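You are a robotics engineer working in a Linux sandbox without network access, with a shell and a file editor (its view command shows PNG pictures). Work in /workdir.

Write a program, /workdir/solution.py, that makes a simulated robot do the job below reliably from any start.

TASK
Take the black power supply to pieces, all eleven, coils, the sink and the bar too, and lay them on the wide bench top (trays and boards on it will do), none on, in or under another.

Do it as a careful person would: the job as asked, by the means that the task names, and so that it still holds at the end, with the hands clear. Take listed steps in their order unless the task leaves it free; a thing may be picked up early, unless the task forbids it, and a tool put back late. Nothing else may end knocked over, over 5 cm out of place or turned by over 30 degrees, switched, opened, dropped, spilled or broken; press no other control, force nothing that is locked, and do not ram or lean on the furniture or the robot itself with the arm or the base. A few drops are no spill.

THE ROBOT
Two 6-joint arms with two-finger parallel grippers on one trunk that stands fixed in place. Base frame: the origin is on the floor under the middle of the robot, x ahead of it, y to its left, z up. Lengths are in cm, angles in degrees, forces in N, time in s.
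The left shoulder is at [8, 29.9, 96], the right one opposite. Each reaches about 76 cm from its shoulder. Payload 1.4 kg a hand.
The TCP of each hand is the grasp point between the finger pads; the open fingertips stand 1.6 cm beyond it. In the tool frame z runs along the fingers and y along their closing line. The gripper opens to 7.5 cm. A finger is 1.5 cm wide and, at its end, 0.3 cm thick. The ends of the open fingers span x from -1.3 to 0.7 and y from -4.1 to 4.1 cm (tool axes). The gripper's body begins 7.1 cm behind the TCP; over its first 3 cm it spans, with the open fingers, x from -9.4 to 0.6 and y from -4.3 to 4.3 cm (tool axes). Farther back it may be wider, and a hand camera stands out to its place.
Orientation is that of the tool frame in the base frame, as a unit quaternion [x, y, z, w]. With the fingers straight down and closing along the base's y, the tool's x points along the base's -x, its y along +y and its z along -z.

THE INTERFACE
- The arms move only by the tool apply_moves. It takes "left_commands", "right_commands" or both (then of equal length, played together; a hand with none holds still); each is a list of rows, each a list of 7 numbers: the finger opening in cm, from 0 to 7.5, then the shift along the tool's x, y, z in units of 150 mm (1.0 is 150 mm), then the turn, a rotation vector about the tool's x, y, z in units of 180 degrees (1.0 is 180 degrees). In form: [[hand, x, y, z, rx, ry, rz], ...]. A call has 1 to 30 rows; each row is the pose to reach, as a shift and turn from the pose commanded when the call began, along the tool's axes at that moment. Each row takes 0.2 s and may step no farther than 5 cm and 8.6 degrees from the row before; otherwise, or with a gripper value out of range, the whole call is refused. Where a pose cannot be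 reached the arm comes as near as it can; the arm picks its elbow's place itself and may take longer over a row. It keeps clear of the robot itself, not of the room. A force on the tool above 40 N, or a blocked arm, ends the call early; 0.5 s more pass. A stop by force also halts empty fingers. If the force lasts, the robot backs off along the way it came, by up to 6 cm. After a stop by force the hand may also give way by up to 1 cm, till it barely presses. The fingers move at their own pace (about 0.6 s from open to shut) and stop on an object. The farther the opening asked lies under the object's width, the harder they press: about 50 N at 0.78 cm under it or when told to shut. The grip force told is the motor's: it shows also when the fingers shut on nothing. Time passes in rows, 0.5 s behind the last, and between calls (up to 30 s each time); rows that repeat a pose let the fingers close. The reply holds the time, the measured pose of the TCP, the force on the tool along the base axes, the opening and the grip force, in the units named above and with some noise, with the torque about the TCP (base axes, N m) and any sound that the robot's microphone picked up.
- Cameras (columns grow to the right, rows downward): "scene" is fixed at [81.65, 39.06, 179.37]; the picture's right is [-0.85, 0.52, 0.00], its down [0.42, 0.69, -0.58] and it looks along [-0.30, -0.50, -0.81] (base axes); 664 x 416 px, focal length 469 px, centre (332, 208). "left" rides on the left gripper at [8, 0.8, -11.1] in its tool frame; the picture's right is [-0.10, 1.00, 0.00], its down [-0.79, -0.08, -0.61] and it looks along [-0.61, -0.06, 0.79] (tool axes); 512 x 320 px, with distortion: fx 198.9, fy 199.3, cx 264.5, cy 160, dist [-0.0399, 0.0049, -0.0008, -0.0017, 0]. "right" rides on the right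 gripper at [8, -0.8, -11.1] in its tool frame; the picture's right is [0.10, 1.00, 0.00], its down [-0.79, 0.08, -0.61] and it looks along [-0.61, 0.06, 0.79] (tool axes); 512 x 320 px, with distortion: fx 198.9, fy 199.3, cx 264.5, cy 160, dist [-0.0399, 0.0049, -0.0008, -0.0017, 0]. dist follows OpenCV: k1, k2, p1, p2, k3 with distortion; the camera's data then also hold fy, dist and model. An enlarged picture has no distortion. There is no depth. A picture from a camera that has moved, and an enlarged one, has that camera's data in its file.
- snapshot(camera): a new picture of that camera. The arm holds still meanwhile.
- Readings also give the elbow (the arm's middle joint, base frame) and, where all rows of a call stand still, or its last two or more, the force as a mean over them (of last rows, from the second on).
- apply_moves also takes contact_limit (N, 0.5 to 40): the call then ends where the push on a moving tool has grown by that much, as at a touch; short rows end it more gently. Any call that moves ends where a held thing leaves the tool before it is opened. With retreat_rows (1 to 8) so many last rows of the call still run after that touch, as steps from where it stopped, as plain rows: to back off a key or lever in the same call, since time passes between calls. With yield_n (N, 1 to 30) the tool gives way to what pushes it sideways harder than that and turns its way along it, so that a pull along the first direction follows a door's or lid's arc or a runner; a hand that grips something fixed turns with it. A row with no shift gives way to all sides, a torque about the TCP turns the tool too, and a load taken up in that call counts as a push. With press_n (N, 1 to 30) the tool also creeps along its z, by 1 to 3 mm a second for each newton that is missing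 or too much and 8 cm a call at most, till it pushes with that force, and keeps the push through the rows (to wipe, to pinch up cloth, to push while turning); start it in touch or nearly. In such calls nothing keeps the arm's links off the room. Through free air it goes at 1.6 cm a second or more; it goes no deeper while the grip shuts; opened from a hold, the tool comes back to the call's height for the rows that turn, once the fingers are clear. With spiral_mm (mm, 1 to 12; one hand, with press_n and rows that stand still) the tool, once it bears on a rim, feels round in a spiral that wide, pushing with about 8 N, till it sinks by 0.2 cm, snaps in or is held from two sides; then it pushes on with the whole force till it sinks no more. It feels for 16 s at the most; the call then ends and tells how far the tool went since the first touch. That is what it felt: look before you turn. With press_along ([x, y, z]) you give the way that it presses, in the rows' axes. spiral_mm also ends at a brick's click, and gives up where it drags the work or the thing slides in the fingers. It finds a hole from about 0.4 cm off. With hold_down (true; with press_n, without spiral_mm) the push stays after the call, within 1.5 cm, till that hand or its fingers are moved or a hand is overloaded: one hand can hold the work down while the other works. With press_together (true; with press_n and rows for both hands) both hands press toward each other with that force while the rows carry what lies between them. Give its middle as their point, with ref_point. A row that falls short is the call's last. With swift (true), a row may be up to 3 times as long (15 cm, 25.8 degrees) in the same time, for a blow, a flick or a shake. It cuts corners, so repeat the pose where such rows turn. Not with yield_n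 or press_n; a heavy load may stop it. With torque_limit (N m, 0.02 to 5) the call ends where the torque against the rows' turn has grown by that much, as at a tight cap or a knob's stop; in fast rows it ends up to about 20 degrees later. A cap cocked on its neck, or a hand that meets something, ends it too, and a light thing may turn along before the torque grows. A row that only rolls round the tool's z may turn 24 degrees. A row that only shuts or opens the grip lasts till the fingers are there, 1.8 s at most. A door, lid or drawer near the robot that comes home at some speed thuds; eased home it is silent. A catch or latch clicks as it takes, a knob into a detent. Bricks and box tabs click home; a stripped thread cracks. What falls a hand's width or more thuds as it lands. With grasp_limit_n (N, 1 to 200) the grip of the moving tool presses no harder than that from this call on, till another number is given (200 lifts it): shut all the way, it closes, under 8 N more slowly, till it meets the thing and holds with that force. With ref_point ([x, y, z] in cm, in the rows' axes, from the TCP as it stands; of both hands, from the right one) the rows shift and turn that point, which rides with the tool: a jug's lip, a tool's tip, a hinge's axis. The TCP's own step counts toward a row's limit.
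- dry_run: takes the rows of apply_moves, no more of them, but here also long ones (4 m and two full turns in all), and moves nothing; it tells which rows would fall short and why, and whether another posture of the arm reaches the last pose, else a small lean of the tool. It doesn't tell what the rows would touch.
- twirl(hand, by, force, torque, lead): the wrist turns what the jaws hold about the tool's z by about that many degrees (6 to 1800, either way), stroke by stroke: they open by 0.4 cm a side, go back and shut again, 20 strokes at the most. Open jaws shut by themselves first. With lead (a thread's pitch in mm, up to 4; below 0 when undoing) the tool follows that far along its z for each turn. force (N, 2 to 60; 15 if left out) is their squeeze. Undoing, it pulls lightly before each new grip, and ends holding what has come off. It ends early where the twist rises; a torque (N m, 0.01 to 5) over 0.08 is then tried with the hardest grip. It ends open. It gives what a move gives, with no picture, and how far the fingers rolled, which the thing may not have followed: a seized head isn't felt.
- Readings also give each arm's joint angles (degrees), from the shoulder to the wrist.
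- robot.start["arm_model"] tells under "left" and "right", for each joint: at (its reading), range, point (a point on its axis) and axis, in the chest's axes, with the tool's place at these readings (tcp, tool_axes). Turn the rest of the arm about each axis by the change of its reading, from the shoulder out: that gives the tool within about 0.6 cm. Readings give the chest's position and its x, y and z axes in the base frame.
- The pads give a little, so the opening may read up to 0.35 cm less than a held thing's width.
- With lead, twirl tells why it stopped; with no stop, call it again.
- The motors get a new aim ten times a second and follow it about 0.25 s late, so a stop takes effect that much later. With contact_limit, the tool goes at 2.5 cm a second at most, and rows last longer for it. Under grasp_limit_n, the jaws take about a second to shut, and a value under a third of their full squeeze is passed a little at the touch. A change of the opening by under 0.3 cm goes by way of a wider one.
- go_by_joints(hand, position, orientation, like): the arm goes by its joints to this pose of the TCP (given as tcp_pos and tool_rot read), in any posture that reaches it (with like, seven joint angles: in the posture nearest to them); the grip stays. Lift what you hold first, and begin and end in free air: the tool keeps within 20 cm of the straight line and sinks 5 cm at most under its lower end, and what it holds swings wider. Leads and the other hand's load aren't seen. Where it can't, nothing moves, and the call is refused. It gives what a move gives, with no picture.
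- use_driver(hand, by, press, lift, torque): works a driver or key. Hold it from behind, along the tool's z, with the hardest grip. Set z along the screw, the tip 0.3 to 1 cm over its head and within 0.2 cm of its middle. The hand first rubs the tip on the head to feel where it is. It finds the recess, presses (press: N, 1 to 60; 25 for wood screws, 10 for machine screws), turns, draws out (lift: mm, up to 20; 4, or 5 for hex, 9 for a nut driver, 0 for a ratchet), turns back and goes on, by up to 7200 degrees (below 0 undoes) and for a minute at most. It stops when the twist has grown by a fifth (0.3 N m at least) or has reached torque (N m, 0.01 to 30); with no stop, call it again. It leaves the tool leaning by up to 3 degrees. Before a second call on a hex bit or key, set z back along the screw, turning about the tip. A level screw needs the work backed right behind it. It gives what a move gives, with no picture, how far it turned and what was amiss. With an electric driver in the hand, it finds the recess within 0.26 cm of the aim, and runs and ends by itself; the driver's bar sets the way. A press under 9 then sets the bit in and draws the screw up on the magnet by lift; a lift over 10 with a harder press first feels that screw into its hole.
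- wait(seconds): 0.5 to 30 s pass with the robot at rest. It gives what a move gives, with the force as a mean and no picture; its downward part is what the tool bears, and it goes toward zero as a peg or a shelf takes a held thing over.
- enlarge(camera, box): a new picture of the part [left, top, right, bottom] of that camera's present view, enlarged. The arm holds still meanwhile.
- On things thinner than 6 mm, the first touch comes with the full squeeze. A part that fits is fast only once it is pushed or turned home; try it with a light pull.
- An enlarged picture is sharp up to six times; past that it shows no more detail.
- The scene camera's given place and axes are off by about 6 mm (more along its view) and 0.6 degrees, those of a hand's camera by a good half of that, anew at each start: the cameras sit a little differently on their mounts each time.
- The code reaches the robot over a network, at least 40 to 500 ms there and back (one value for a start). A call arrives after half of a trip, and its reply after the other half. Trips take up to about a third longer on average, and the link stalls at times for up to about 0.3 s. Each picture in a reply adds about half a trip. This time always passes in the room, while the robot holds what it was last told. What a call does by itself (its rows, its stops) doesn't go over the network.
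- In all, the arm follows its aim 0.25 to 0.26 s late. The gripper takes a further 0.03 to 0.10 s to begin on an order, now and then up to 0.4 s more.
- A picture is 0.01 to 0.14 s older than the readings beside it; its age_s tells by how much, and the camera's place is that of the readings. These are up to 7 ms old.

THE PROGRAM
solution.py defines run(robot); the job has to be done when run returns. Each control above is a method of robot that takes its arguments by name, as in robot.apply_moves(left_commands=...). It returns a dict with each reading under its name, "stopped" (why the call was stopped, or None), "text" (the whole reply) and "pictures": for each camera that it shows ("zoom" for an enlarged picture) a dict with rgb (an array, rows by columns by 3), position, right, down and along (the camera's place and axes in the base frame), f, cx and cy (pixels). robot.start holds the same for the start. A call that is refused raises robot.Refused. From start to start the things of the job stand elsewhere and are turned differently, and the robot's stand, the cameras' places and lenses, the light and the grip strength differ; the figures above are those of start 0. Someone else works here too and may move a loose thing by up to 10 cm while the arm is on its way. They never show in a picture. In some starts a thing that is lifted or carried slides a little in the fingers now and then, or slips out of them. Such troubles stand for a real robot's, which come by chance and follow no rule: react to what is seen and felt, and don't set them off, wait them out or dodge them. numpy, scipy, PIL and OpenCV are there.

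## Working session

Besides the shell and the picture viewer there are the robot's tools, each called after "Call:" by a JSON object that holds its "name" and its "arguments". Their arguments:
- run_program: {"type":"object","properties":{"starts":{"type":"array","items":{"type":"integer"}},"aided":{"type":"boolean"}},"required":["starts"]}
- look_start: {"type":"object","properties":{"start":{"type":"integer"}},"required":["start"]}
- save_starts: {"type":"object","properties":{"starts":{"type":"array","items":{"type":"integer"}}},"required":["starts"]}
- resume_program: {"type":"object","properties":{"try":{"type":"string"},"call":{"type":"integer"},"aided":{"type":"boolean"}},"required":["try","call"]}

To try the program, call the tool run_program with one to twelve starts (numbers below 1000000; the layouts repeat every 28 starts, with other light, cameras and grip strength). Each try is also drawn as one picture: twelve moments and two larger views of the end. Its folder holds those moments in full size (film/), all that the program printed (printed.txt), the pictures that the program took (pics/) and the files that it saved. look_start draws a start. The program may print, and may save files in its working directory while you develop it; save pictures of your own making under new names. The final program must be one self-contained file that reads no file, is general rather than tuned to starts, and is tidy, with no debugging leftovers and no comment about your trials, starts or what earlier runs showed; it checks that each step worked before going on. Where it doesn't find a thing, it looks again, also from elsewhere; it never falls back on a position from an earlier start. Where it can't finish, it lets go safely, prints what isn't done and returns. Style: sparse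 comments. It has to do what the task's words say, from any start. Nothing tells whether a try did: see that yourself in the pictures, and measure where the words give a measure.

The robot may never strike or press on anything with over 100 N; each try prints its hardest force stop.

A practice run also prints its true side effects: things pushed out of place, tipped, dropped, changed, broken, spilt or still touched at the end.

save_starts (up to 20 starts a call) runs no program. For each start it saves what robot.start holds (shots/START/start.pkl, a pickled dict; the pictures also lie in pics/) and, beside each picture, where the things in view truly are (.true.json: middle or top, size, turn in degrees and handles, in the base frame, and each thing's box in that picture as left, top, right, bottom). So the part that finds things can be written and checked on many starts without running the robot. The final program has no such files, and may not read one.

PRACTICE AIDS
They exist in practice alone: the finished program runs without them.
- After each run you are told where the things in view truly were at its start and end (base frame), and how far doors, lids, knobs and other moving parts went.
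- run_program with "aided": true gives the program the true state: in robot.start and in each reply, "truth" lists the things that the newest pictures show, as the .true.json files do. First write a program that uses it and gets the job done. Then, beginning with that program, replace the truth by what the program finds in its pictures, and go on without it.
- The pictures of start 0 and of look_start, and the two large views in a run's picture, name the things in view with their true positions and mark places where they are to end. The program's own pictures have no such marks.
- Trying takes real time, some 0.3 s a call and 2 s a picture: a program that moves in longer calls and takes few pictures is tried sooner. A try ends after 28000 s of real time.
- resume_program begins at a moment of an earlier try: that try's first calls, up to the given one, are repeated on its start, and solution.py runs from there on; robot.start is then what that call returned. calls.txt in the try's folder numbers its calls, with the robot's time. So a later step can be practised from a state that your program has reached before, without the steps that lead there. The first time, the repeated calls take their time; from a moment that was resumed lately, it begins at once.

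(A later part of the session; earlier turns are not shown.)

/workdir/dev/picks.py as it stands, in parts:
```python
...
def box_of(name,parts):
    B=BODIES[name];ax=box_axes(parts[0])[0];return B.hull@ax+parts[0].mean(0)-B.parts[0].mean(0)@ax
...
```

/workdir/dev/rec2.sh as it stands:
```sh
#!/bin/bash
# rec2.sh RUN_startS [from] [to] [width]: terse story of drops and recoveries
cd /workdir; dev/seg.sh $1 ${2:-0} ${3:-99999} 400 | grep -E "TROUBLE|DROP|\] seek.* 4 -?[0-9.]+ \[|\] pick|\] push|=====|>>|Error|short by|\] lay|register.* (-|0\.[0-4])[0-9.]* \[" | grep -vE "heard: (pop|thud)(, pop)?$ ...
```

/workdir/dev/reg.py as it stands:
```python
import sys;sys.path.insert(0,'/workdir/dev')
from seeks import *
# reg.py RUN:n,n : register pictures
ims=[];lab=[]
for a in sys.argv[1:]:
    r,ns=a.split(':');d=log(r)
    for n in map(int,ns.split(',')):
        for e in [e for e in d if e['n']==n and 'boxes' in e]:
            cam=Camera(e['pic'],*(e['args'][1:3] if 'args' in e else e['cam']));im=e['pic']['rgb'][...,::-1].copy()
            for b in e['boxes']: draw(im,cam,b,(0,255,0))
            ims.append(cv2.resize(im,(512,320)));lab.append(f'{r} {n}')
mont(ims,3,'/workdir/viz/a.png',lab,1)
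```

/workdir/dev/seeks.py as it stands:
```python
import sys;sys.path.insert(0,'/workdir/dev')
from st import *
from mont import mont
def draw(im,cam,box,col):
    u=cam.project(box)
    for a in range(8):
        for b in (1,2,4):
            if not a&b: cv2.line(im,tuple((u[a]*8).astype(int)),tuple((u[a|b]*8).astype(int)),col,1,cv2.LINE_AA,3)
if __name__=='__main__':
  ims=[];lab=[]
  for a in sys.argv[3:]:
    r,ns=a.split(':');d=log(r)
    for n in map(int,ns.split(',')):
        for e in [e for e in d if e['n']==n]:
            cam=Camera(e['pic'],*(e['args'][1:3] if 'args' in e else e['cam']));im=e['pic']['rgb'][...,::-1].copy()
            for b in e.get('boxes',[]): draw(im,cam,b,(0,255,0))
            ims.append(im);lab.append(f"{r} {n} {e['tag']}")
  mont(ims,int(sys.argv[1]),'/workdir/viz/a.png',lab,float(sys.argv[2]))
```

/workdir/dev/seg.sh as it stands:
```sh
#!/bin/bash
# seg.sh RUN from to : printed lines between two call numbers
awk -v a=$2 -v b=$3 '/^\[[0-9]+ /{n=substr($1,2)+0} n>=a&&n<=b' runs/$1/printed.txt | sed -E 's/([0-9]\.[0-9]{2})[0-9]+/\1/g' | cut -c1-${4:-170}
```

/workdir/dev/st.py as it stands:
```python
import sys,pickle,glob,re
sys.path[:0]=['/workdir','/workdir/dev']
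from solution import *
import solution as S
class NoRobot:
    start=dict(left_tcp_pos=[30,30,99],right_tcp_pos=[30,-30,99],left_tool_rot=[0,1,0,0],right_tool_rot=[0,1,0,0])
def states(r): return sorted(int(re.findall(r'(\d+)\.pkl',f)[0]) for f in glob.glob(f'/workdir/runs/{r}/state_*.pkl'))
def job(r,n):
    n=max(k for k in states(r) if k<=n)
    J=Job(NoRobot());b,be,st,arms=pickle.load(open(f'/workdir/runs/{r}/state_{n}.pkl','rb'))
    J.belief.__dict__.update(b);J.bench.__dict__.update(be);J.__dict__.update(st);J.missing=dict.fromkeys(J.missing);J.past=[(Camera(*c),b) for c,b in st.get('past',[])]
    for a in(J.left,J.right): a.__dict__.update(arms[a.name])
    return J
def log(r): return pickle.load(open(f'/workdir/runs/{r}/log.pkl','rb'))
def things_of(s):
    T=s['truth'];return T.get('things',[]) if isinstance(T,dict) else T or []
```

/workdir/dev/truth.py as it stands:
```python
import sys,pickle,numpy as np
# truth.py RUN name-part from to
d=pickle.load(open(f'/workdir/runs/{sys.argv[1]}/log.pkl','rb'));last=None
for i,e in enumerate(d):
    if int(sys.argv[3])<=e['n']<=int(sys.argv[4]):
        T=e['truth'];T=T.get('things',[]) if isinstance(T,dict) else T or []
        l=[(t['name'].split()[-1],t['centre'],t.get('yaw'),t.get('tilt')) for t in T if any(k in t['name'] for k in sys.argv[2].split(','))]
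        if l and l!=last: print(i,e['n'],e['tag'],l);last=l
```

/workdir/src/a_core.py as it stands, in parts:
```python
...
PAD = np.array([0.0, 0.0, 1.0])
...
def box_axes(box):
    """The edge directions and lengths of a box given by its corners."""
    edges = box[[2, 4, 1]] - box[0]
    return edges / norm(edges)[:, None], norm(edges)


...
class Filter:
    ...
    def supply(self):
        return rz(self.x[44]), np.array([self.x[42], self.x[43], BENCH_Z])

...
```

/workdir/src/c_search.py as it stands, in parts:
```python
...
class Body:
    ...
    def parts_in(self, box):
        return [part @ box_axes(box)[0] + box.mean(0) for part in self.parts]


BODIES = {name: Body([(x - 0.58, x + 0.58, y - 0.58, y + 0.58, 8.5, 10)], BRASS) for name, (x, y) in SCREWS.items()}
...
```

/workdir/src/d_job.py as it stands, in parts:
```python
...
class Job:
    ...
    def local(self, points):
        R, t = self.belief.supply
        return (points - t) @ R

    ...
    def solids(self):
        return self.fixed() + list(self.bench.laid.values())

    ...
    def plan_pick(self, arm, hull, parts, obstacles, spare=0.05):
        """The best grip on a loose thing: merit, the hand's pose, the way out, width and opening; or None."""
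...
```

Call:
{"name": "run_program", "arguments": {"starts": [106,107,108,109], "aided": true}}

```text
start 106: the program ran to its end; ended at 1259 s after 605 calls; force stops 0; side effects: none; picture: runs/029_start106/film.png
truly, at the start (base frame, cm): wide bench top top [65.0, -12.0, 76.0], turned -90.0 degrees; black supply chassis middle [52.6, 10.7, 80.1], turned -100.0 degrees; dusty supply fan middle [47.7, 14.6, 80.2], turned -100.0 degrees; black supply hood middle [52.6, 10.7, 81.4], turned -100.0 degrees; brass hood screw middle [59.6, 14.5, 84.9], turned -100.0 degrees; brass hood screw middle [45.6, 6.9, 84.9], turned -100.0 degrees
truly, at the end (base frame, cm): wide bench top top [65.0, -12.0, 76.0], turned -90.0 degrees; black supply chassis middle [52.1, 11.4, 80.1], turned -101.0 degrees; supply circuit board middle [54.1, 24.4, 77.9], turned 168.0 degrees; comb heat sink middle [51.7, 43.3, 78.4], turned -63.0 degrees; dusty supply fan middle [60.2, 44.0, 80.0], turned -23.0 degrees; leaved steel core middle [50.4, 37.4, 77.1], turned -87.0 degrees; taped choke coil middle [65.1, 36.4, 77.8], turned -60.0 degrees; taped choke coil middle [60.1, 39.1, 77.8], turned -45.0 degrees; black supply hood middle [57.2, -47.9, 81.1], turned -174.0 degrees; brass hood screw middle [61.9, 49.2, 77.1], turned -81.0 degrees
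truly, parts that move: scrap scale tare button slides from 0 (shut) to 2 (open) mm: -0 at the start, -0 to -0 on the way, -0 at the end; supply rocker switch turns from -11 (shut) to 11 (open) degrees: -11 at the start, -11 to -11 on the way, -11 at the end; supply fan wheel turns from 0 (shut) to 360 (open) degrees: 0 at the start, 0 to 0 on the way, 0 at the end
820957 [-0.9  1.1 -9.6] 3.55
[591 1225] pull 3.5929339878703246 0.4290809620906799 [  1.9  -0.6 -10.1] 3.55
[592 1227] >> heard: pop
[592 1227] pull 2.0588476392000814 3.189503838494616 [ 1.2  0.4 -2.1] 3.55
[596 1238] lay board [53.  25.  79.2] turn [  0.   0. -90.]
[598 1246] down [-0.02 -0.01  0.36] [1.4 0.1 3.3] 3.55
[602 1252] register board 2.55 [0.3 0.3 0. ]
Done.
[605 1258] end wall 2346

start 107: the program ran to its end; ended at 1252 s after 638 calls; force stops 0; side effects: none; picture: runs/029_start107/film.png
truly, at the start (base frame, cm): wide bench top top [50.0, -7.0, 76.0], turned -90.0 degrees; black supply chassis middle [39.4, 6.5, 80.1], turned -53.0 degrees; supply circuit board middle [41.0, 7.7, 78.7], turned -53.0 degrees; dusty supply fan middle [33.2, 5.6, 80.2], turned -53.0 degrees; black supply hood middle [39.4, 6.5, 81.4], turned -53.0 degrees; brass hood screw middle [41.3, 14.2, 84.9], turned -53.0 degrees; brass hood screw middle [37.4, -1.2, 84.9], turned -53.0 degrees; thumb screw middle [64.2, 10.0, 84.9], turned -90.0 degrees; dust brush middle [60.0, 28.0, 76.8], turned -86.0 degrees; choke core middle [60.6, -29.7, 77.8], turned -125.0 degrees; copper coil middle [60.2, -31.0, 77.8], turned -125.0 degrees; copper coil middle [61.6, -28.9, 77.8], turned -125.0 degrees; pliers middle [65.4, -17.8, 76.8], turned -15.0 degrees; steel yoke middle [63.1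, -31.5, 77.8], turned -125.0 degrees; supply hood middle [70.0, 5.0, 80.4], turned -90.0 degrees; sponge middle [69.0, 17.0, 77.6]
truly, at the end (base frame, cm): wide bench top top [50.0, -7.0, 76.0], turned -90.0 degrees; black supply chassis middle [44.1, -9.5, 80.1], turned -116.0 degrees; supply circuit board middle [45.9, -10.4, 78.7], turned -116.0 degrees; comb heat sink middle [44.5, 46.4, 78.4], turned -108.0 degrees; dusty supply fan middle [42.5, 19.7, 77.2], turned -10.0 degrees; leaved steel core middle [39.0, -11.8, 78.8], turned -116.0 degrees; taped choke coil middle [34.5, 46.9, 77.8], turned 178.0 degrees; taped choke coil middle [46.8, -15.2, 78.2], turned -32.0 degrees; leaved steel bar middle [49.1, 49.3, 76.6], turned -28.0 degrees; black supply hood middle [40.6, -52.6, 81.1], turned -178.0 degrees; brass hood screw middle [43.9, 51.5, 77.1], turned 137.0 degrees; brass hood screw middle [38.7, 51.6, 77.1], turned -154.0 degrees; choke core middle [60.6, -29.7, 77.8], turned -125.0 degrees; copper coil middle [61.6, -28.9, 77.8], turned -125.0 degrees; copper coil middle [60.2, -31.0, 77.8], turned -125.0 degrees; pliers middle [65.4, -17.8, 76.8], turned -15.0 degrees
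truly, parts that move: scrap scale tare button slides from 0 (shut) to 2 (open) mm: -0 at the start, -0 to -0 on the way, -0 at the end; supply fan wheel turns from 0 (shut) to 360 (open) degrees: 0 at the start, 0 to 0 on the way, 0 at the end; supply rocker switch turns from -11 (shut) to 11 (open) degrees: -11 at the start, -11 to -11 on the way, -11 at the end
nd coil'] wall 2361
[630 1231] sight r score 0.55 share 0.63 surprise 1.9 [-0.67 -1.82 -0.1 ]
[633 1234] sight r score 0.50 share 0.57 surprise 5.5 [-0.13 -0.03  0.25]
[636 1237] sight r score 0.52 share 0.67 surprise 3.1 [-0.1  -0.02  0.07]
[637 1237] seek second coil right [ 47.98 -16.18  79.  ] 13 1.80 [ 47.64 -15.05  78.2 ] [ 1.    0.02 -0.02]
[639 1252] TROUBLE time
[639 1252] end wall 2403

start 108: the program ran to its end; ended at 1022 s after 538 calls; force stops 0; side effects: none; picture: runs/029_start108/film.png
truly, at the start (base frame, cm): wide bench top top [55.0, -17.0, 76.0], turned -90.0 degrees; black supply chassis middle [47.7, -1.2, 80.1], turned -110.0 degrees; dusty supply fan middle [43.6, 3.6, 80.2], turned -110.0 degrees; black supply hood middle [47.7, -1.2, 81.4], turned -110.0 degrees; brass hood screw middle [55.3, 1.4, 84.9], turned -110.0 degrees; brass hood screw middle [40.2, -3.7, 84.9], turned -110.0 degrees
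truly, at the end (base frame, cm): wide bench top top [55.0, -17.0, 76.0], turned -90.0 degrees; black supply chassis middle [43.8, 0.6, 80.1], turned -97.0 degrees; supply circuit board middle [45.5, 17.2, 77.9], turned -40.0 degrees; comb heat sink middle [49.8, 31.0, 76.6], turned -175.0 degrees; dusty supply fan middle [52.1, 39.6, 80.0], turned -37.0 degrees; leaved steel core middle [57.7, 22.0, 78.5], turned -67.0 degrees; taped choke coil middle [57.1, 29.4, 77.8], turned -117.0 degrees; leaved steel bar middle [43.9, 35.9, 76.6], turned -27.0 degrees; black supply hood middle [46.4, -55.2, 81.1], turned -178.0 degrees; brass hood screw middle [51.6, 8.1, 77.1], turned -50.0 degrees; copper coil middle [65.2, -41.0, 77.8], turned -125.0 degrees; choke core middle [65.5, -39.7, 77.8], turned -125.0 degrees; scrap scale tare button middle [65.4, 36.0, 77.9], slid to -0.0 (shut 0.0, open 0.2); copper coil middle [66.6, -38.9, 77.8], turned -125.0 degrees
truly, parts that move: scrap scale tare button slides from 0 (shut) to 2 (open) mm: -0 at the start, -0 to -0 on the way, -0 at the end; supply rocker switch turns from -11 (shut) to 11 (open) degrees: -11 at the start, -11 to -11 on the way, -11 at the end; supply fan wheel turns from 0 (shut) to 360 (open) degrees: 0 at the start, 0 to 0 on the way, 0 at the end
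] close [ 1.   -0.02 -0.06] up [ 0.06 -0.    1.  ] 3.2 4.6
[519 988] sight l score 0.48 share 0.73 surprise 2.9 [0.01 0.09 0.04]
[528 1001] free [0. 0. 0.] 1.2278738432261491 [ 0.1 -0.3 -2.4] 3.2
[529 1004] lay board [46.   17.   78.86] turn [ 0.81 -3.83 49.98]
[531 1010] down [-0.03 -0.14  0.33] [-1.3  0.2  4.7] 3.15
[535 1015] register board 2.34 [0.15 0.   0.  ]
Done.
[538 1022] end wall 1895

start 109: the program ran to its end; ended at 1329 s after 597 calls; force stops 0; side effects: none; picture: runs/029_start109/film.png
truly, at the start (base frame, cm): wide bench top top [60.0, -17.0, 76.0], turned -90.0 degrees; black supply chassis middle [54.0, 8.0, 80.1], turned -100.0 degrees; dusty supply fan middle [49.1, 11.9, 80.2], turned -100.0 degrees; black supply hood middle [54.0, 8.0, 81.4], turned -100.0 degrees; brass hood screw middle [61.0, 11.8, 84.9], turned -100.0 degrees
truly, at the end (base frame, cm): 
truly, parts that move: scrap scale tare button slides from 0 (shut) to 2 (open) mm: -0 at the start, -0 to -0 on the way, -0 at the end; supply rocker switch turns from -11 (shut) to 11 (open) degrees: -11 at the start, -11 to -11 on the way, -11 at the end; supply fan wheel turns from 0 (shut) to 360 (open) degrees: 0 at the start, 0 to 0 on the way, 0 at the end; dead supply fan wheel turns from 0 (shut) to 360 (open) degrees: 0 at the start, 0 to 0 on the way, 0 at the end
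4 17.41 79.27] [-0.68  0.53  0.5 ]
[590 1320] sight l score 0.52 share 0.57 surprise 20.4 [-0.34 -0.09 -0.35]
[593 1325] sight l score 0.53 share 0.48 surprise 14.5 [-0.09 -0.11  0.37]
[596 1328] sight l score 0.45 share 0.54 surprise 15.1 [-0.04  0.27  0.11]
[597 1328] seek sink left [35.28  7.58 77.81] 4 0.30 [35.67  2.68 79.09] [0.47 0.58 0.66]
[598 1328] TROUBLE time
[598 1328] end wall 2412
```

```bash
cd /workdir; for s in 106 107 108 109; do echo "== $s"; dev/rec2.sh 029_start$s | sed -E 's/===== (recover)? ?\[[^]]*\]/=/g; s/[0-9]+ ===== [a-z ]+\[[^]]*\] wall [0-9]+\|//g'; done
```

```text
== 106
86 lay far screw |138 lay near screw |168 DROP hood |170 ! it slipped w 7.4 0.0|173 = [hood] wall 478|186 seek hood 0.6 [51.1 10.6 81.5] [0. 0. 1.]|193 seek hood right 0.7 [51.2 10.5 81.6] [0 0. 1.]|193 pick hood right -13.9 pad [-1.5 -7.3 2.7] along [0.1 0.6 -0.7] close [0.1 0.7 0.6] 0.1 4.2|202 ! the grip missed w 7.4 0.0|206 = [hood] wall 647|213 seek hood 0.6 [50.9 10.9 81.4] [0. 0. 1.]|225 seek hood 0.6 [51.0 11.3 81.4] [0. 0. 1.]|232 seek hood right 0.7 [51.1 11.0 81.6] [0 0.0 1.]|232 pick hood right -15.0 pad [-6.8 1.0 2.8] along [0.9 -0.1 -0.3] close [-0.3 0.0 -0.9] 0.1 2.8|241 ! the grip missed w 7.4 0.0|245 = [hood] wall 872|252 seek hood 0.8 [51.9 10.9 81.5] [0. 0 1.]|264 seek hood 0.8 [51.9 11.0 81.4] [0. 0. 1.]|271 seek hood right 0.8 [51.7 11.1 81.2] [0. 0 1.]|271 pick hood right -5.9 pad [-0.2 -1.4 5.0] along [0.4 0.4 -0.8] close [-0.9 0.3 -0.3] 0.2 3.0|281 >> stopped in row 13 (right hand): the held thing the tool|281 ! it slipped w 7.4 0.0|285 = [hood] wall 1082|298 seek hood 0.6 [50.7 10.5 81.5] [0. 0 1.]|305 seek hood right 0.7 [50.5 10.7 81.2] [0. 0. 1.]|305 pick hood right -3.5 pad [0. 0.0 5.0] along [0.6 -0.1 -0.7] close [-0.2 -0.9 0.] 3.2 4.6|314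 lay hood |352 lay fan |376 lay bar |398 DROP sink |400 ! it slipped w 0.0 0.0|405 = [sink] wall 1564|424 seek sink 0.5 [53.1 5.8 79.4] [0 0. 1.]|454 lay sink |475 lay coils |491 lay second coil |517 lay core |518 DROP core |520 ! it slipped w 0.0 0.0|525 = [core] wall 2032|544 seek core 1.7 [45.0 13.5 78.4] [0.0 1. 0.0]|545 pick core -0.2 pad [-0.6 -0.9 0.3] along [0 0 -1.] close [-0.7 0.6 0.0] 4.9 6.3|557 lay core |596 lay board |
== 107
82 lay far screw |136 DROP near screw |138 ! it slipped w 0.0 7.52|141 = [near screw] wall 387|160 seek near screw 1.7 [35.7 -2.1 85.5] [0 0 1.]|179 lay near screw |212 lay hood |251 lay fan |252 DROP fan |254 ! it slipped w 0.0 0.0|259 = [fan] wall 720|275 seek fan 2.5 [42.7 19.9 77.0] [0. 1. 0.0]|308 lay bar |331 lay sink |355 lay coils |356 DROP coils |358 ! it slipped w 0.0 0.02|363 = [coils, second coil] wall 1131|382 seek coils 1.9 [39.7 6.8 78.0] [0. 0. 1.]|400 seek second coil 1.8 [47.0 -2.0 78.1] [-1. 0.0 0]|401 pick coils 1.5 pad [0. 0. 0.] along [0.2 0.1 -0.9] close [-0.4 0.8 0.] 2.4 3.8|413 lay coils |420 = [second coil] wall 1428|439 seek second coil 1.9 [47.1 -2.1 78.0] [1. 0 0]|439 push second coil [-0.8 4.4 3.0] [4.2 4.4 3.0] [0.2 0 -0.9]|453 = [second coil] wall 1596|472 seek second coil 1.9 [46.9 -4.8 78.1] [1. 0 0.0]|472 push second coil [0.8 4.3 4.0] [5.8 4.3 4.0] [0. 0.7 -0.7]|486 = [second coil] wall 1759|505 seek second coil right 1.6 [46.4 -7.0 78.1] [-1. 0.0 0]|505 push second coil [1.3 4.1 4.3] [11.3 4.1 4.3] [-0.5 0 -0.8]|519 = [second coil] wall 1917|531 ! the supply has moved w 0.0 7.49|534 = [second coil] wall 1949|553 seek second coil right 1.4 [44.7 -12.2 78.1] [1. 0 0]|553 push second coil [4.8 0.6 3.3] [4.8 4.6 3.3] [-0.7 0. -0.7]|567 = [second coil] wall 2079|586 seek second coil right 1.4 [46.0 -12.9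 78.0] [1. 0 0]|586 push second coil [4.7 1.5 3.3] [4.7 4.5 3.3] [-0.7 0 -0.7]|597 = [second coil] wall 2231|616 seek second coil right 1.4 [46.2 -13.2 78.1] [-1. 0 0.0]|616 push second coil [2.6 1.0 3.8] [4.9 4.9 3.8] [0. 0. -1.]|627 = [second coil] wall 2361|639 ! time|
== 108
87 lay far screw |88 DROP far screw |90 ! it slipped w 0.0 7.49|93 = [far screw] wall 261|121 seek far screw 0.9 [51.9 7.6 77.1] [0.1 0 0.9]|170 lay near screw |201 lay hood |241 lay fan |264 lay bar |287 lay sink |288 DROP sink |290 ! it slipped w 0.0 0.0|295 = [sink] wall 936|314 seek sink 1.9 [47.4 1.3 80.9] [-1. 0.0 0.0]|315 pick sink -1.0 pad [0. 0. 0.] along [0.0 -0.2 -0.9] close [1. 0 0.0] 5.2 6.6|326 ! there is no room on the bench w 5.1 0.0|328 >> stopped in row 15 (left hand): contact|334 = [sink] wall 1097|353 seek sink 1.8 [47.3 1.3 81.0] [1. 0. 0.0]|354 pick sink -1.3 pad [0 0 0.5] along [0.2 0 -0.9] close [0.0 1. 0.0] 4.8 6.2|366 lay sink |404 lay coils |420 lay second coil |447 lay core |490 lay board |491 DROP board |493 ! it slipped w 0.0 0.01|497 = [board] wall 1726|516 seek board 2.2 [46.0 1.4 78.7] [0 0 1.]|517 pick board 0.2 pad [0.0 -0.5 0.2] along [0 -0.2 -0.9] close [1. 0 0] 3.2 4.6|529 lay board |
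== 109
99 lay far screw |154 lay near screw |186 DROP hood |188 ! it slipped w 7.5 0.0|191 = [hood] wall 544|204 seek hood 0.7 [48.6 3.6 81.5] [0.0 0. 1.]|231 lay hood |282 lay fan |306 lay bar |307 DROP bar |309 ! it slipped w 0.0 0.0|315 = [bar] wall 964|334 seek bar 2.1 [44.3 6.1 76.8] [0.0 0.0 1.]|335 pick bar -1.9 pad [0 0 0.6] along [0.0 0.0 -1.] close [0.5 0.8 0.0] 2.2 3.6|347 lay bar |384 lay sink |385 DROP sink |387 ! it slipped w 0.0 0.02|392 = [sink] wall 1255|411 seek sink 1.6 [52.4 6.1 81.2] [-0.8 -0.1 0.4]|412 pick sink -6.9 pad [-0.9 2.1 0.4] along [0.1 -0.4 -0.8] close [0.3 0.8 -0.3] 1.2 5.3|424 lay sink |430 register sink 0 [-1.3 -1.2 0.]|431 = [sink] wall 1458|453 seek sink 0.0 [53.1 7.5 81.3] [0.1 0.0 0.9]|459 seek sink 0.1 [69.5 41.6 78.4] [-0.7 -0.5 -0.3]|504 seek sink 0.4 [45.3 40.7 81.5] [0 0 1.]|504 push sink [-40.7 -4.7 7.2] [-35.7 -4.7 7.2] [-0.2 0. -0.9]|515 = [sink] wall 1930|546 seek sink 0.4 [36.1 4.5 78.2] [-0.5 0 -0.8]|552 seek sink 0.4 [46.7 39.3 80.2] [0 -0.1 0.9]|597 seek sink 0.3 [35.6 2.6 79.0] [0.4 0.5 0.6]|598 ! time|
```

```bash
cd /workdir && dev/seg.sh 029_start109 405 460 190; python3 dev/truth.py 029_start109 sink 385 600; python3 dev/reg.py 029_start109:411,430,437,504 029_start107:439
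```

```text
[407 745] sight l score 0.37 share 0.59 surprise 2.5 [ 0.16  0.05 -0.04]
[410 748] sight l score 0.47 share 0.54 surprise 1.1 [-0.05 -0.05 -0.01]
[411 748] seek sink left [52.32  5.83 81.54] 4 1.66 [52.46  6.14 81.25] [-0.86 -0.16  0.48]
[412 771] pick sink left -6.9 pad [-0.93  2.17  0.47] along [ 0.13 -0.47 -0.87] close [ 0.37  0.84 -0.39] up [0.16 0.36 0.92] 1.2 5.3
[414 778] sight l score 0.43 share 0.51 surprise 5.3 [-0.12 -0.08  0.04]
[423 793] free [-1.98  0.27  0.  ] 1.07 [-0.1 -0.5 -1.1] 1.1
[424 795] lay sink [59.   30.   80.03] turn [ 57.86 -21.26   9.02]
[426 805] down [ 0.19 -0.09  0.13] [ 0.3 -0.5  1.9] 1.1
[430 811] register sink -0.03 [-1.35 -1.2   0.  ]
[431 815] ===== recover [ 48.05   2.74 -97.72] ['sink'] wall 1458
[438 824] seek sink left [61.5  30.07 79.  ] 13 0.28 [69.98 42.27 78.37] [0.76 0.01 0.65]
[444 842] seek sink left [54.78 16.41 79.  ] 13 1.14 [52.94  9.84 78.69] [-0.43  0.14  0.89]
[446 860] sight l score 0.59 share 0.57 surprise 1301.8 [ 1.47  3.48 -0.01]
[449 864] sight l score 0.40 share 0.61 surprise 12.3 [ 0.39 -0.22  0.01]
[452 867] sight l score 0.49 share 0.55 surprise 3.8 [-0.07  0.02 -0.01]
[453 867] seek sink left [52.94  9.84 78.69] 4 0.06 [53.17  7.55 81.31] [0.11 0.01 0.99]
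[459 891] seek sink left [69.98 42.27 78.37] 4 0.14 [69.5  41.61 78.49] [-0.78 -0.5  -0.36]
74 395 sight [('sink', [51.9, 5.8, 81.5], -139.0, 55)]
136 536 sight [('sink', [61.2, 28.9, 76.6], 65.0, 90)]
```

View /workdir/viz/a.png

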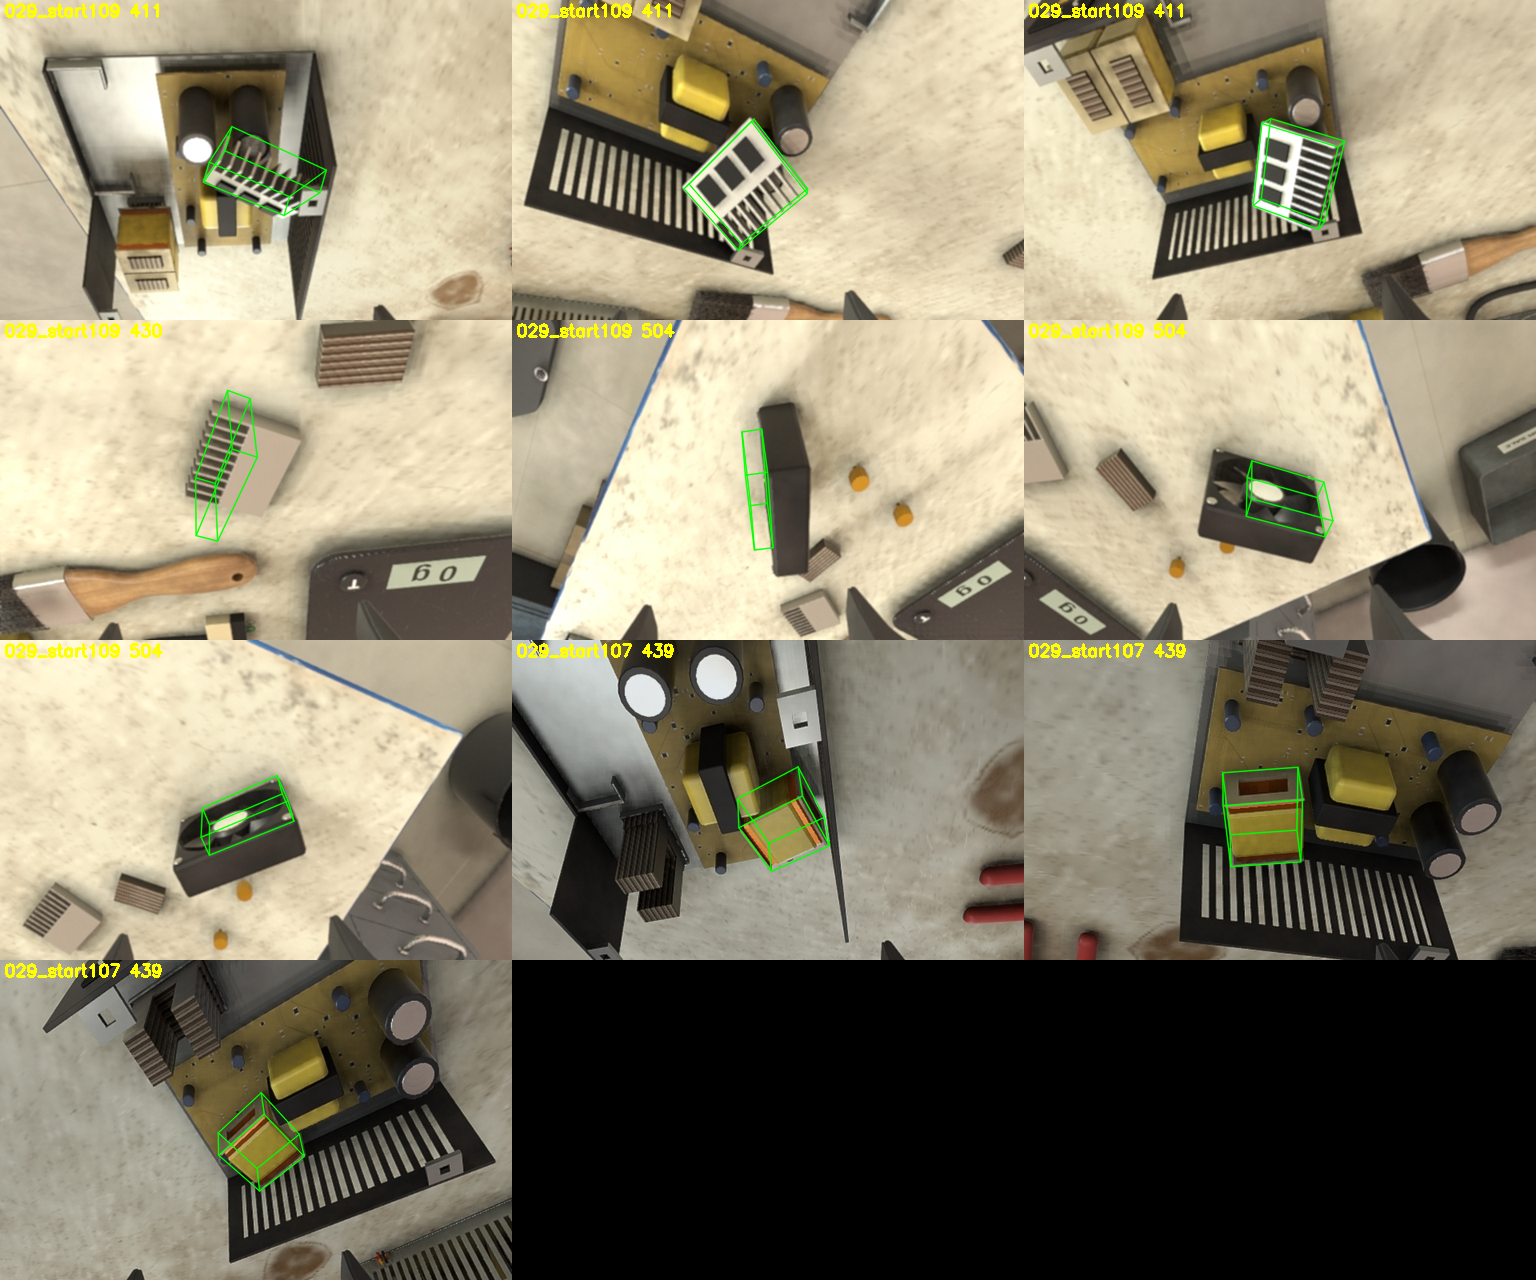

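```bash
cd /workdir && export OMP_NUM_THREADS=1 && cat > /tmp/t4.py <<'EOF'
import sys;sys.path.insert(0,'/workdir/dev')
from picks import *
for a in sys.argv[1:]:
    r,n=a.split(':');n=int(n);J=job(r,n-1);e=[e for e in log(r) if e['n']==n and e['tag']=='seek'][0];J.belief.x=e['x'];J.tried=[];name=e['args'][0]
    box=box_of(name,e['boxes']);T=J.belief.supply[0].T;print(a,name,J.local(box.mean(0)),box_axes(box)[0]@T.T)
    for arm in (J.left,J.right):
      for spare in (.05,-.3):
        t=time.time();pl=J.plan_pick(arm,box,BODIES[name].parts_in(box),J.solids()+e['args'][3][len(J.solids()):],spare)
        print('  ',arm.name,spare,'%.1fs'%(time.time()-t),pl and ('%.1f'%pl[0],'pad',T@(pl[1]+pl[2]@PAD-box.mean(0)),'along',T@pl[2][:,2],'close',T@pl[2][:,1],'up',T@pl[3],'%.1f %.1f'%pl[4:]))
EOF
python3 /tmp/t4.py 029_start107:439 029_start107:472 029_start107:586 029_start106:193 029_start106:186 029_start106:232 025_start9:602; python3 dev/truth.py 029_start106 hood,chassis 160 320 | cut -c1-200
```

```text
029_start107:439 second coil [3.63 4.41 2.07] [[-0.    0.02  1.  ]
 [ 0.96  0.28 -0.  ]
 [-0.28  0.96 -0.02]]
   left 0.05 2.2s None
   left -0.3 4.1s ('-7.9', 'pad', array([0., 0., 0.]), 'along', array([ 0.48,  0.12, -0.87]), 'close', array([-0.28,  0.96, -0.02]), 'up', array([-0.48, -0.12,  0.87]), '3.7 5.1')
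   right 0.05 4.3s None
   right -0.3 5.8s ('-7.7', 'pad', array([0., 0., 0.]), 'along', array([-0.24, -0.09, -0.97]), 'close', array([-0.28,  0.96, -0.02]), 'up', array([0.24, 0.09, 0.97]), '3.7 5.1')
029_start107:472 second coil [3.82 4.03 2.1 ] [[-0.01  0.04  1.  ]
 [-0.99 -0.13 -0.  ]
 [ 0.13 -0.99  0.04]]
   left 0.05 0.8s None
   left -0.3 2.1s ('-9.4', 'pad', array([-0.14,  1.05,  0.36]), 'along', array([-0.06,  0.46, -0.88]), 'close', array([-0.99, -0.13, -0.  ]), 'up', array([ 0.06, -0.46,  0.88]), '3.6 5.0')
   right 0.05 4.6s None
   right -0.3 5.9s ('-7.8', 'pad', array([0., 0., 0.]), 'along', array([-0.25, -0.07, -0.97]), 'close', array([ 0.13, -0.99,  0.04]), 'up', array([0.25, 0.07, 0.97]), '3.7 5.1')
029_start107:586 second coil [3.6  4.57 2.09] [[ 0.03  0.05  1.  ]
 [ 0.95  0.29 -0.05]
 [-0.3   0.95 -0.04]]
   left 0.05 0.3s None
   left -0.3 1.5s ('-10.6', 'pad', array([0., 0., 0.]), 'along', array([ 0.32,  0.42, -0.85]), 'close', array([-0.43,  0.86,  0.27]), 'up', array([ 0.12, -0.24,  0.96]), '3.7 6.4')
   right 0.05 6.5s None
   right -0.3 8.0s ('-7.7', 'pad', array([0., 0., 0.]), 'along', array([-0.03, -0.05, -1.  ]), 'close', array([ 0.3 , -0.95,  0.04]), 'up', array([-0.01,  0.03,  1.  ]), '3.7 5.1')
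029_start106:193 hood [ 0.57 -0.51  5.64] [[ 1.   -0.03 -0.  ]
 [ 0.03  1.    0.  ]
 [ 0.   -0.    1.  ]]
   left 0.05 1.5s ('0.9', 'pad', array([ 0.02, -0.02,  4.35]), 'along', array([-0.,  0., -1.]), 'close', array([-0.03, -1.  , -0.  ]), 'up', array([-0., -0.,  1.]), '0.2 1.6')
   left -0.3 1.7s ('0.9', 'pad', array([ 0.02, -0.02,  4.35]), 'along', array([-0.,  0., -1.]), 'close', array([-0.03, -1.  , -0.  ]), 'up', array([-0., -0.,  1.]), '0.2 1.6')
   right 0.05 10.7s ('-13.9', 'pad', array([ 7.46, -0.26,  2.72]), 'along', array([-0.65,  0.02, -0.76]), 'close', array([-0.76,  0.02,  0.65]), 'up', array([ 0.65, -0.02,  0.76]), '0.1 4.2')
   right -0.3 4.5s ('-11.0', 'pad', array([ 0.01, -0.01,  2.9 ]), 'along', array([-0.94,  0.03, -0.34]), 'close', array([-0.34,  0.01,  0.94]), 'up', array([ 0.94, -0.02,  0.34]), '0.1 2.8')
029_start106:186 hood [ 0.47 -0.61  5.55] [[ 1.   -0.02  0.  ]
 [ 0.02  1.    0.  ]
 [-0.   -0.    1.  ]]
   left 0.05 1.4s ('1.0', 'pad', array([-0.  , -0.02,  4.35]), 'along', array([ 0.,  0., -1.]), 'close', array([-0.02, -1.  , -0.  ]), 'up', array([-0., -0.,  1.]), '0.2 1.6')
   left -0.3 1.9s ('1.0', 'pad', array([-0.  , -0.02,  4.35]), 'along', array([ 0.,  0., -1.]), 'close', array([-0.02, -1.  , -0.  ]), 'up', array([-0., -0.,  1.]), '0.2 1.6')
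   right 0.05 2.0s ('-5.0', 'pad', array([ 1.49, -0.05,  5.05]), 'along', array([-0.46,  0.36, -0.81]), 'close', array([-0.19, -0.93, -0.3 ]), 'up', array([-0.06, -0.29,  0.95]), '0.2 3.0')
   right -0.3 2.2s ('-5.0', 'pad', array([ 1.49, -0.05,  5.05]), 'along', array([-0.46,  0.36, -0.81]), 'close', array([-0.19, -0.93, -0.3 ]), 'up', array([-0.06, -0.29,  0.95]), '0.2 3.0')
029_start106:232 hood [ 0.08 -0.73  5.63] [[ 1.    0.02 -0.  ]
 [-0.02  1.    0.01]
 [ 0.01 -0.01  1.  ]]
   left 0.05 1.9s ('1.0', 'pad', array([ 0.02, -0.03,  4.35]), 'along', array([-0.01,  0.01, -1.  ]), 'close', array([ 0.02, -1.  , -0.01]), 'up', array([ 0.  , -0.01,  1.  ]), '0.2 1.6')
   left -0.3 2.2s ('1.0', 'pad', array([ 0.02, -0.03,  4.35]), 'along', array([-0.01,  0.01, -1.  ]), 'close', array([ 0.02, -1.  , -0.01]), 'up', array([ 0.  , -0.01,  1.  ]), '0.2 1.6')
   right 0.05 11.4s ('-13.9', 'pad', array([7.46, 0.14, 2.71]), 'along', array([-0.65, -0.01, -0.76]), 'close', array([-0.76, -0.02,  0.65]), 'up', array([0.65, 0.02, 0.76]), '0.1 4.2')
   right -0.3 5.2s ('-11.0', 'pad', array([ 0.01, -0.02,  2.9 ]), 'along', array([-0.94, -0.02, -0.34]), 'close', array([-0.34, -0.01,  0.94]), 'up', array([0.94, 0.04, 0.34]), '0.1 2.8')
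025_start9:602 coils [4.69 0.03 2.38] [[-0.01 -0.02  1.  ]
 [ 0.11 -0.99 -0.02]
 [ 0.99  0.11  0.01]]
   left 0.05 0.4s ('-2.1', 'pad', array([-0.01, -0.02,  1.1 ]), 'along', array([-0.02,  0.28, -0.96]), 'close', array([-0.99, -0.11, -0.01]), 'up', array([-0.01, -0.  ,  1.  ]), '3.7 5.1')
   left -0.3 0.6s ('-2.1', 'pad', array([-0.01, -0.02,  1.1 ]), 'along', array([-0.02,  0.28, -0.96]), 'close', array([-0.99, -0.11, -0.01]), 'up', array([-0.01, -0.  ,  1.  ]), '3.7 5.1')
   right 0.05 0.4s ('-2.1', 'pad', array([-0.01, -0.02,  1.1 ]), 'along', array([-0.02,  0.28, -0.96]), 'close', array([-0.99, -0.11, -0.01]), 'up', array([-0.01, -0.  ,  1.  ]), '3.7 5.1')
   right -0.3 0.5s ('-2.1', 'pad', array([-0.01, -0.02,  1.1 ]), 'along', array([-0.02,  0.28, -0.96]), 'close', array([-0.99, -0.11, -0.01]), 'up', array([-0.01, -0.  ,  1.  ]), '3.7 5.1')
21 180 seek [('chassis', [52.5, 10.5, 80.1], -99.0, 0), ('hood', [51.9, 10.3, 81.4], -102.0, 0), ('screw', [61.9, 49.2, 77.1], -81.0, 0), ('screw', [53.4, 49.0, 77.1], 161.0, 0)]
24 186 seek [('chassis', [52.5, 10.5, 80.1], -99.0, 0), ('hood', [51.9, 10.3, 81.4], -102.0, 0), ('screw', [61.9, 49.2, 77.1], -81.0, 0), ('screw', [53.4, 49.0, 77.1], 161.0, 0), ('hood', [85.0, 0.0, 
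30 213 seek [('chassis', [52.6, 10.6, 80.1], -99.0, 0), ('hood', [51.8, 10.8, 81.4], -98.0, 0), ('screw', [61.9, 49.2, 77.1], -81.0, 0), ('screw', [53.4, 49.0, 77.1], 161.0, 0), ('hood', [85.0, 0.0, 8
33 219 seek [('chassis', [52.6, 10.6, 80.1], -99.0, 0), ('hood', [51.8, 10.8, 81.4], -98.0, 0), ('screw', [61.9, 49.2, 77.1], -81.0, 0), ('screw', [53.4, 49.0, 77.1], 161.0, 0)]
36 225 seek [('chassis', [52.6, 10.6, 80.1], -99.0, 0), ('hood', [51.8, 10.8, 81.4], -98.0, 0), ('screw', [61.9, 49.2, 77.1], -81.0, 0), ('screw', [53.4, 49.0, 77.1], 161.0, 0), ('hood', [85.0, 0.0, 8
42 252 seek [('chassis', [52.6, 10.6, 80.1], -99.0, 0), ('hood', [52.7, 10.6, 81.4], -99.0, 0), ('screw', [61.9, 49.2, 77.1], -81.0, 0), ('screw', [53.4, 49.0, 77.1], 161.0, 0), ('hood', [85.0, 0.0, 8
45 258 seek [('chassis', [52.6, 10.6, 80.1], -99.0, 0), ('hood', [52.7, 10.6, 81.4], -99.0, 0), ('screw', [61.9, 49.2, 77.1], -81.0, 0), ('screw', [53.4, 49.0, 77.1], 161.0, 0)]
48 264 seek [('chassis', [52.6, 10.6, 80.1], -99.0, 0), ('hood', [52.7, 10.6, 81.4], -99.0, 0), ('screw', [61.9, 49.2, 77.1], -81.0, 0), ('screw', [53.4, 49.0, 77.1], 161.0, 0), ('hood', [85.0, 0.0, 8
54 292 seek [('chassis', [52.9, 10.1, 80.1], -104.0, 0), ('hood', [51.5, 10.2, 81.4], -105.0, 0), ('screw', [61.9, 49.2, 77.1], -81.0, 0), ('screw', [53.4, 49.0, 77.1], 161.0, 0)]
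57 298 seek [('chassis', [52.9, 10.1, 80.1], -104.0, 0), ('hood', [51.5, 10.2, 81.4], -105.0, 0), ('screw', [61.9, 49.2, 77.1], -81.0, 0), ('screw', [53.4, 49.0, 77.1], 161.0, 0), ('hood', [85.0, 0.0,
63 320 register [('chassis', [52.9, 10.1, 80.1], -104.0, 0), ('hood', [57.2, -47.9, 81.1], -174.0, 0), ('screw', [61.9, 49.2, 77.1], -81.0, 0), ('screw', [53.4, 49.0, 77.1], 161.0, 0)]
```

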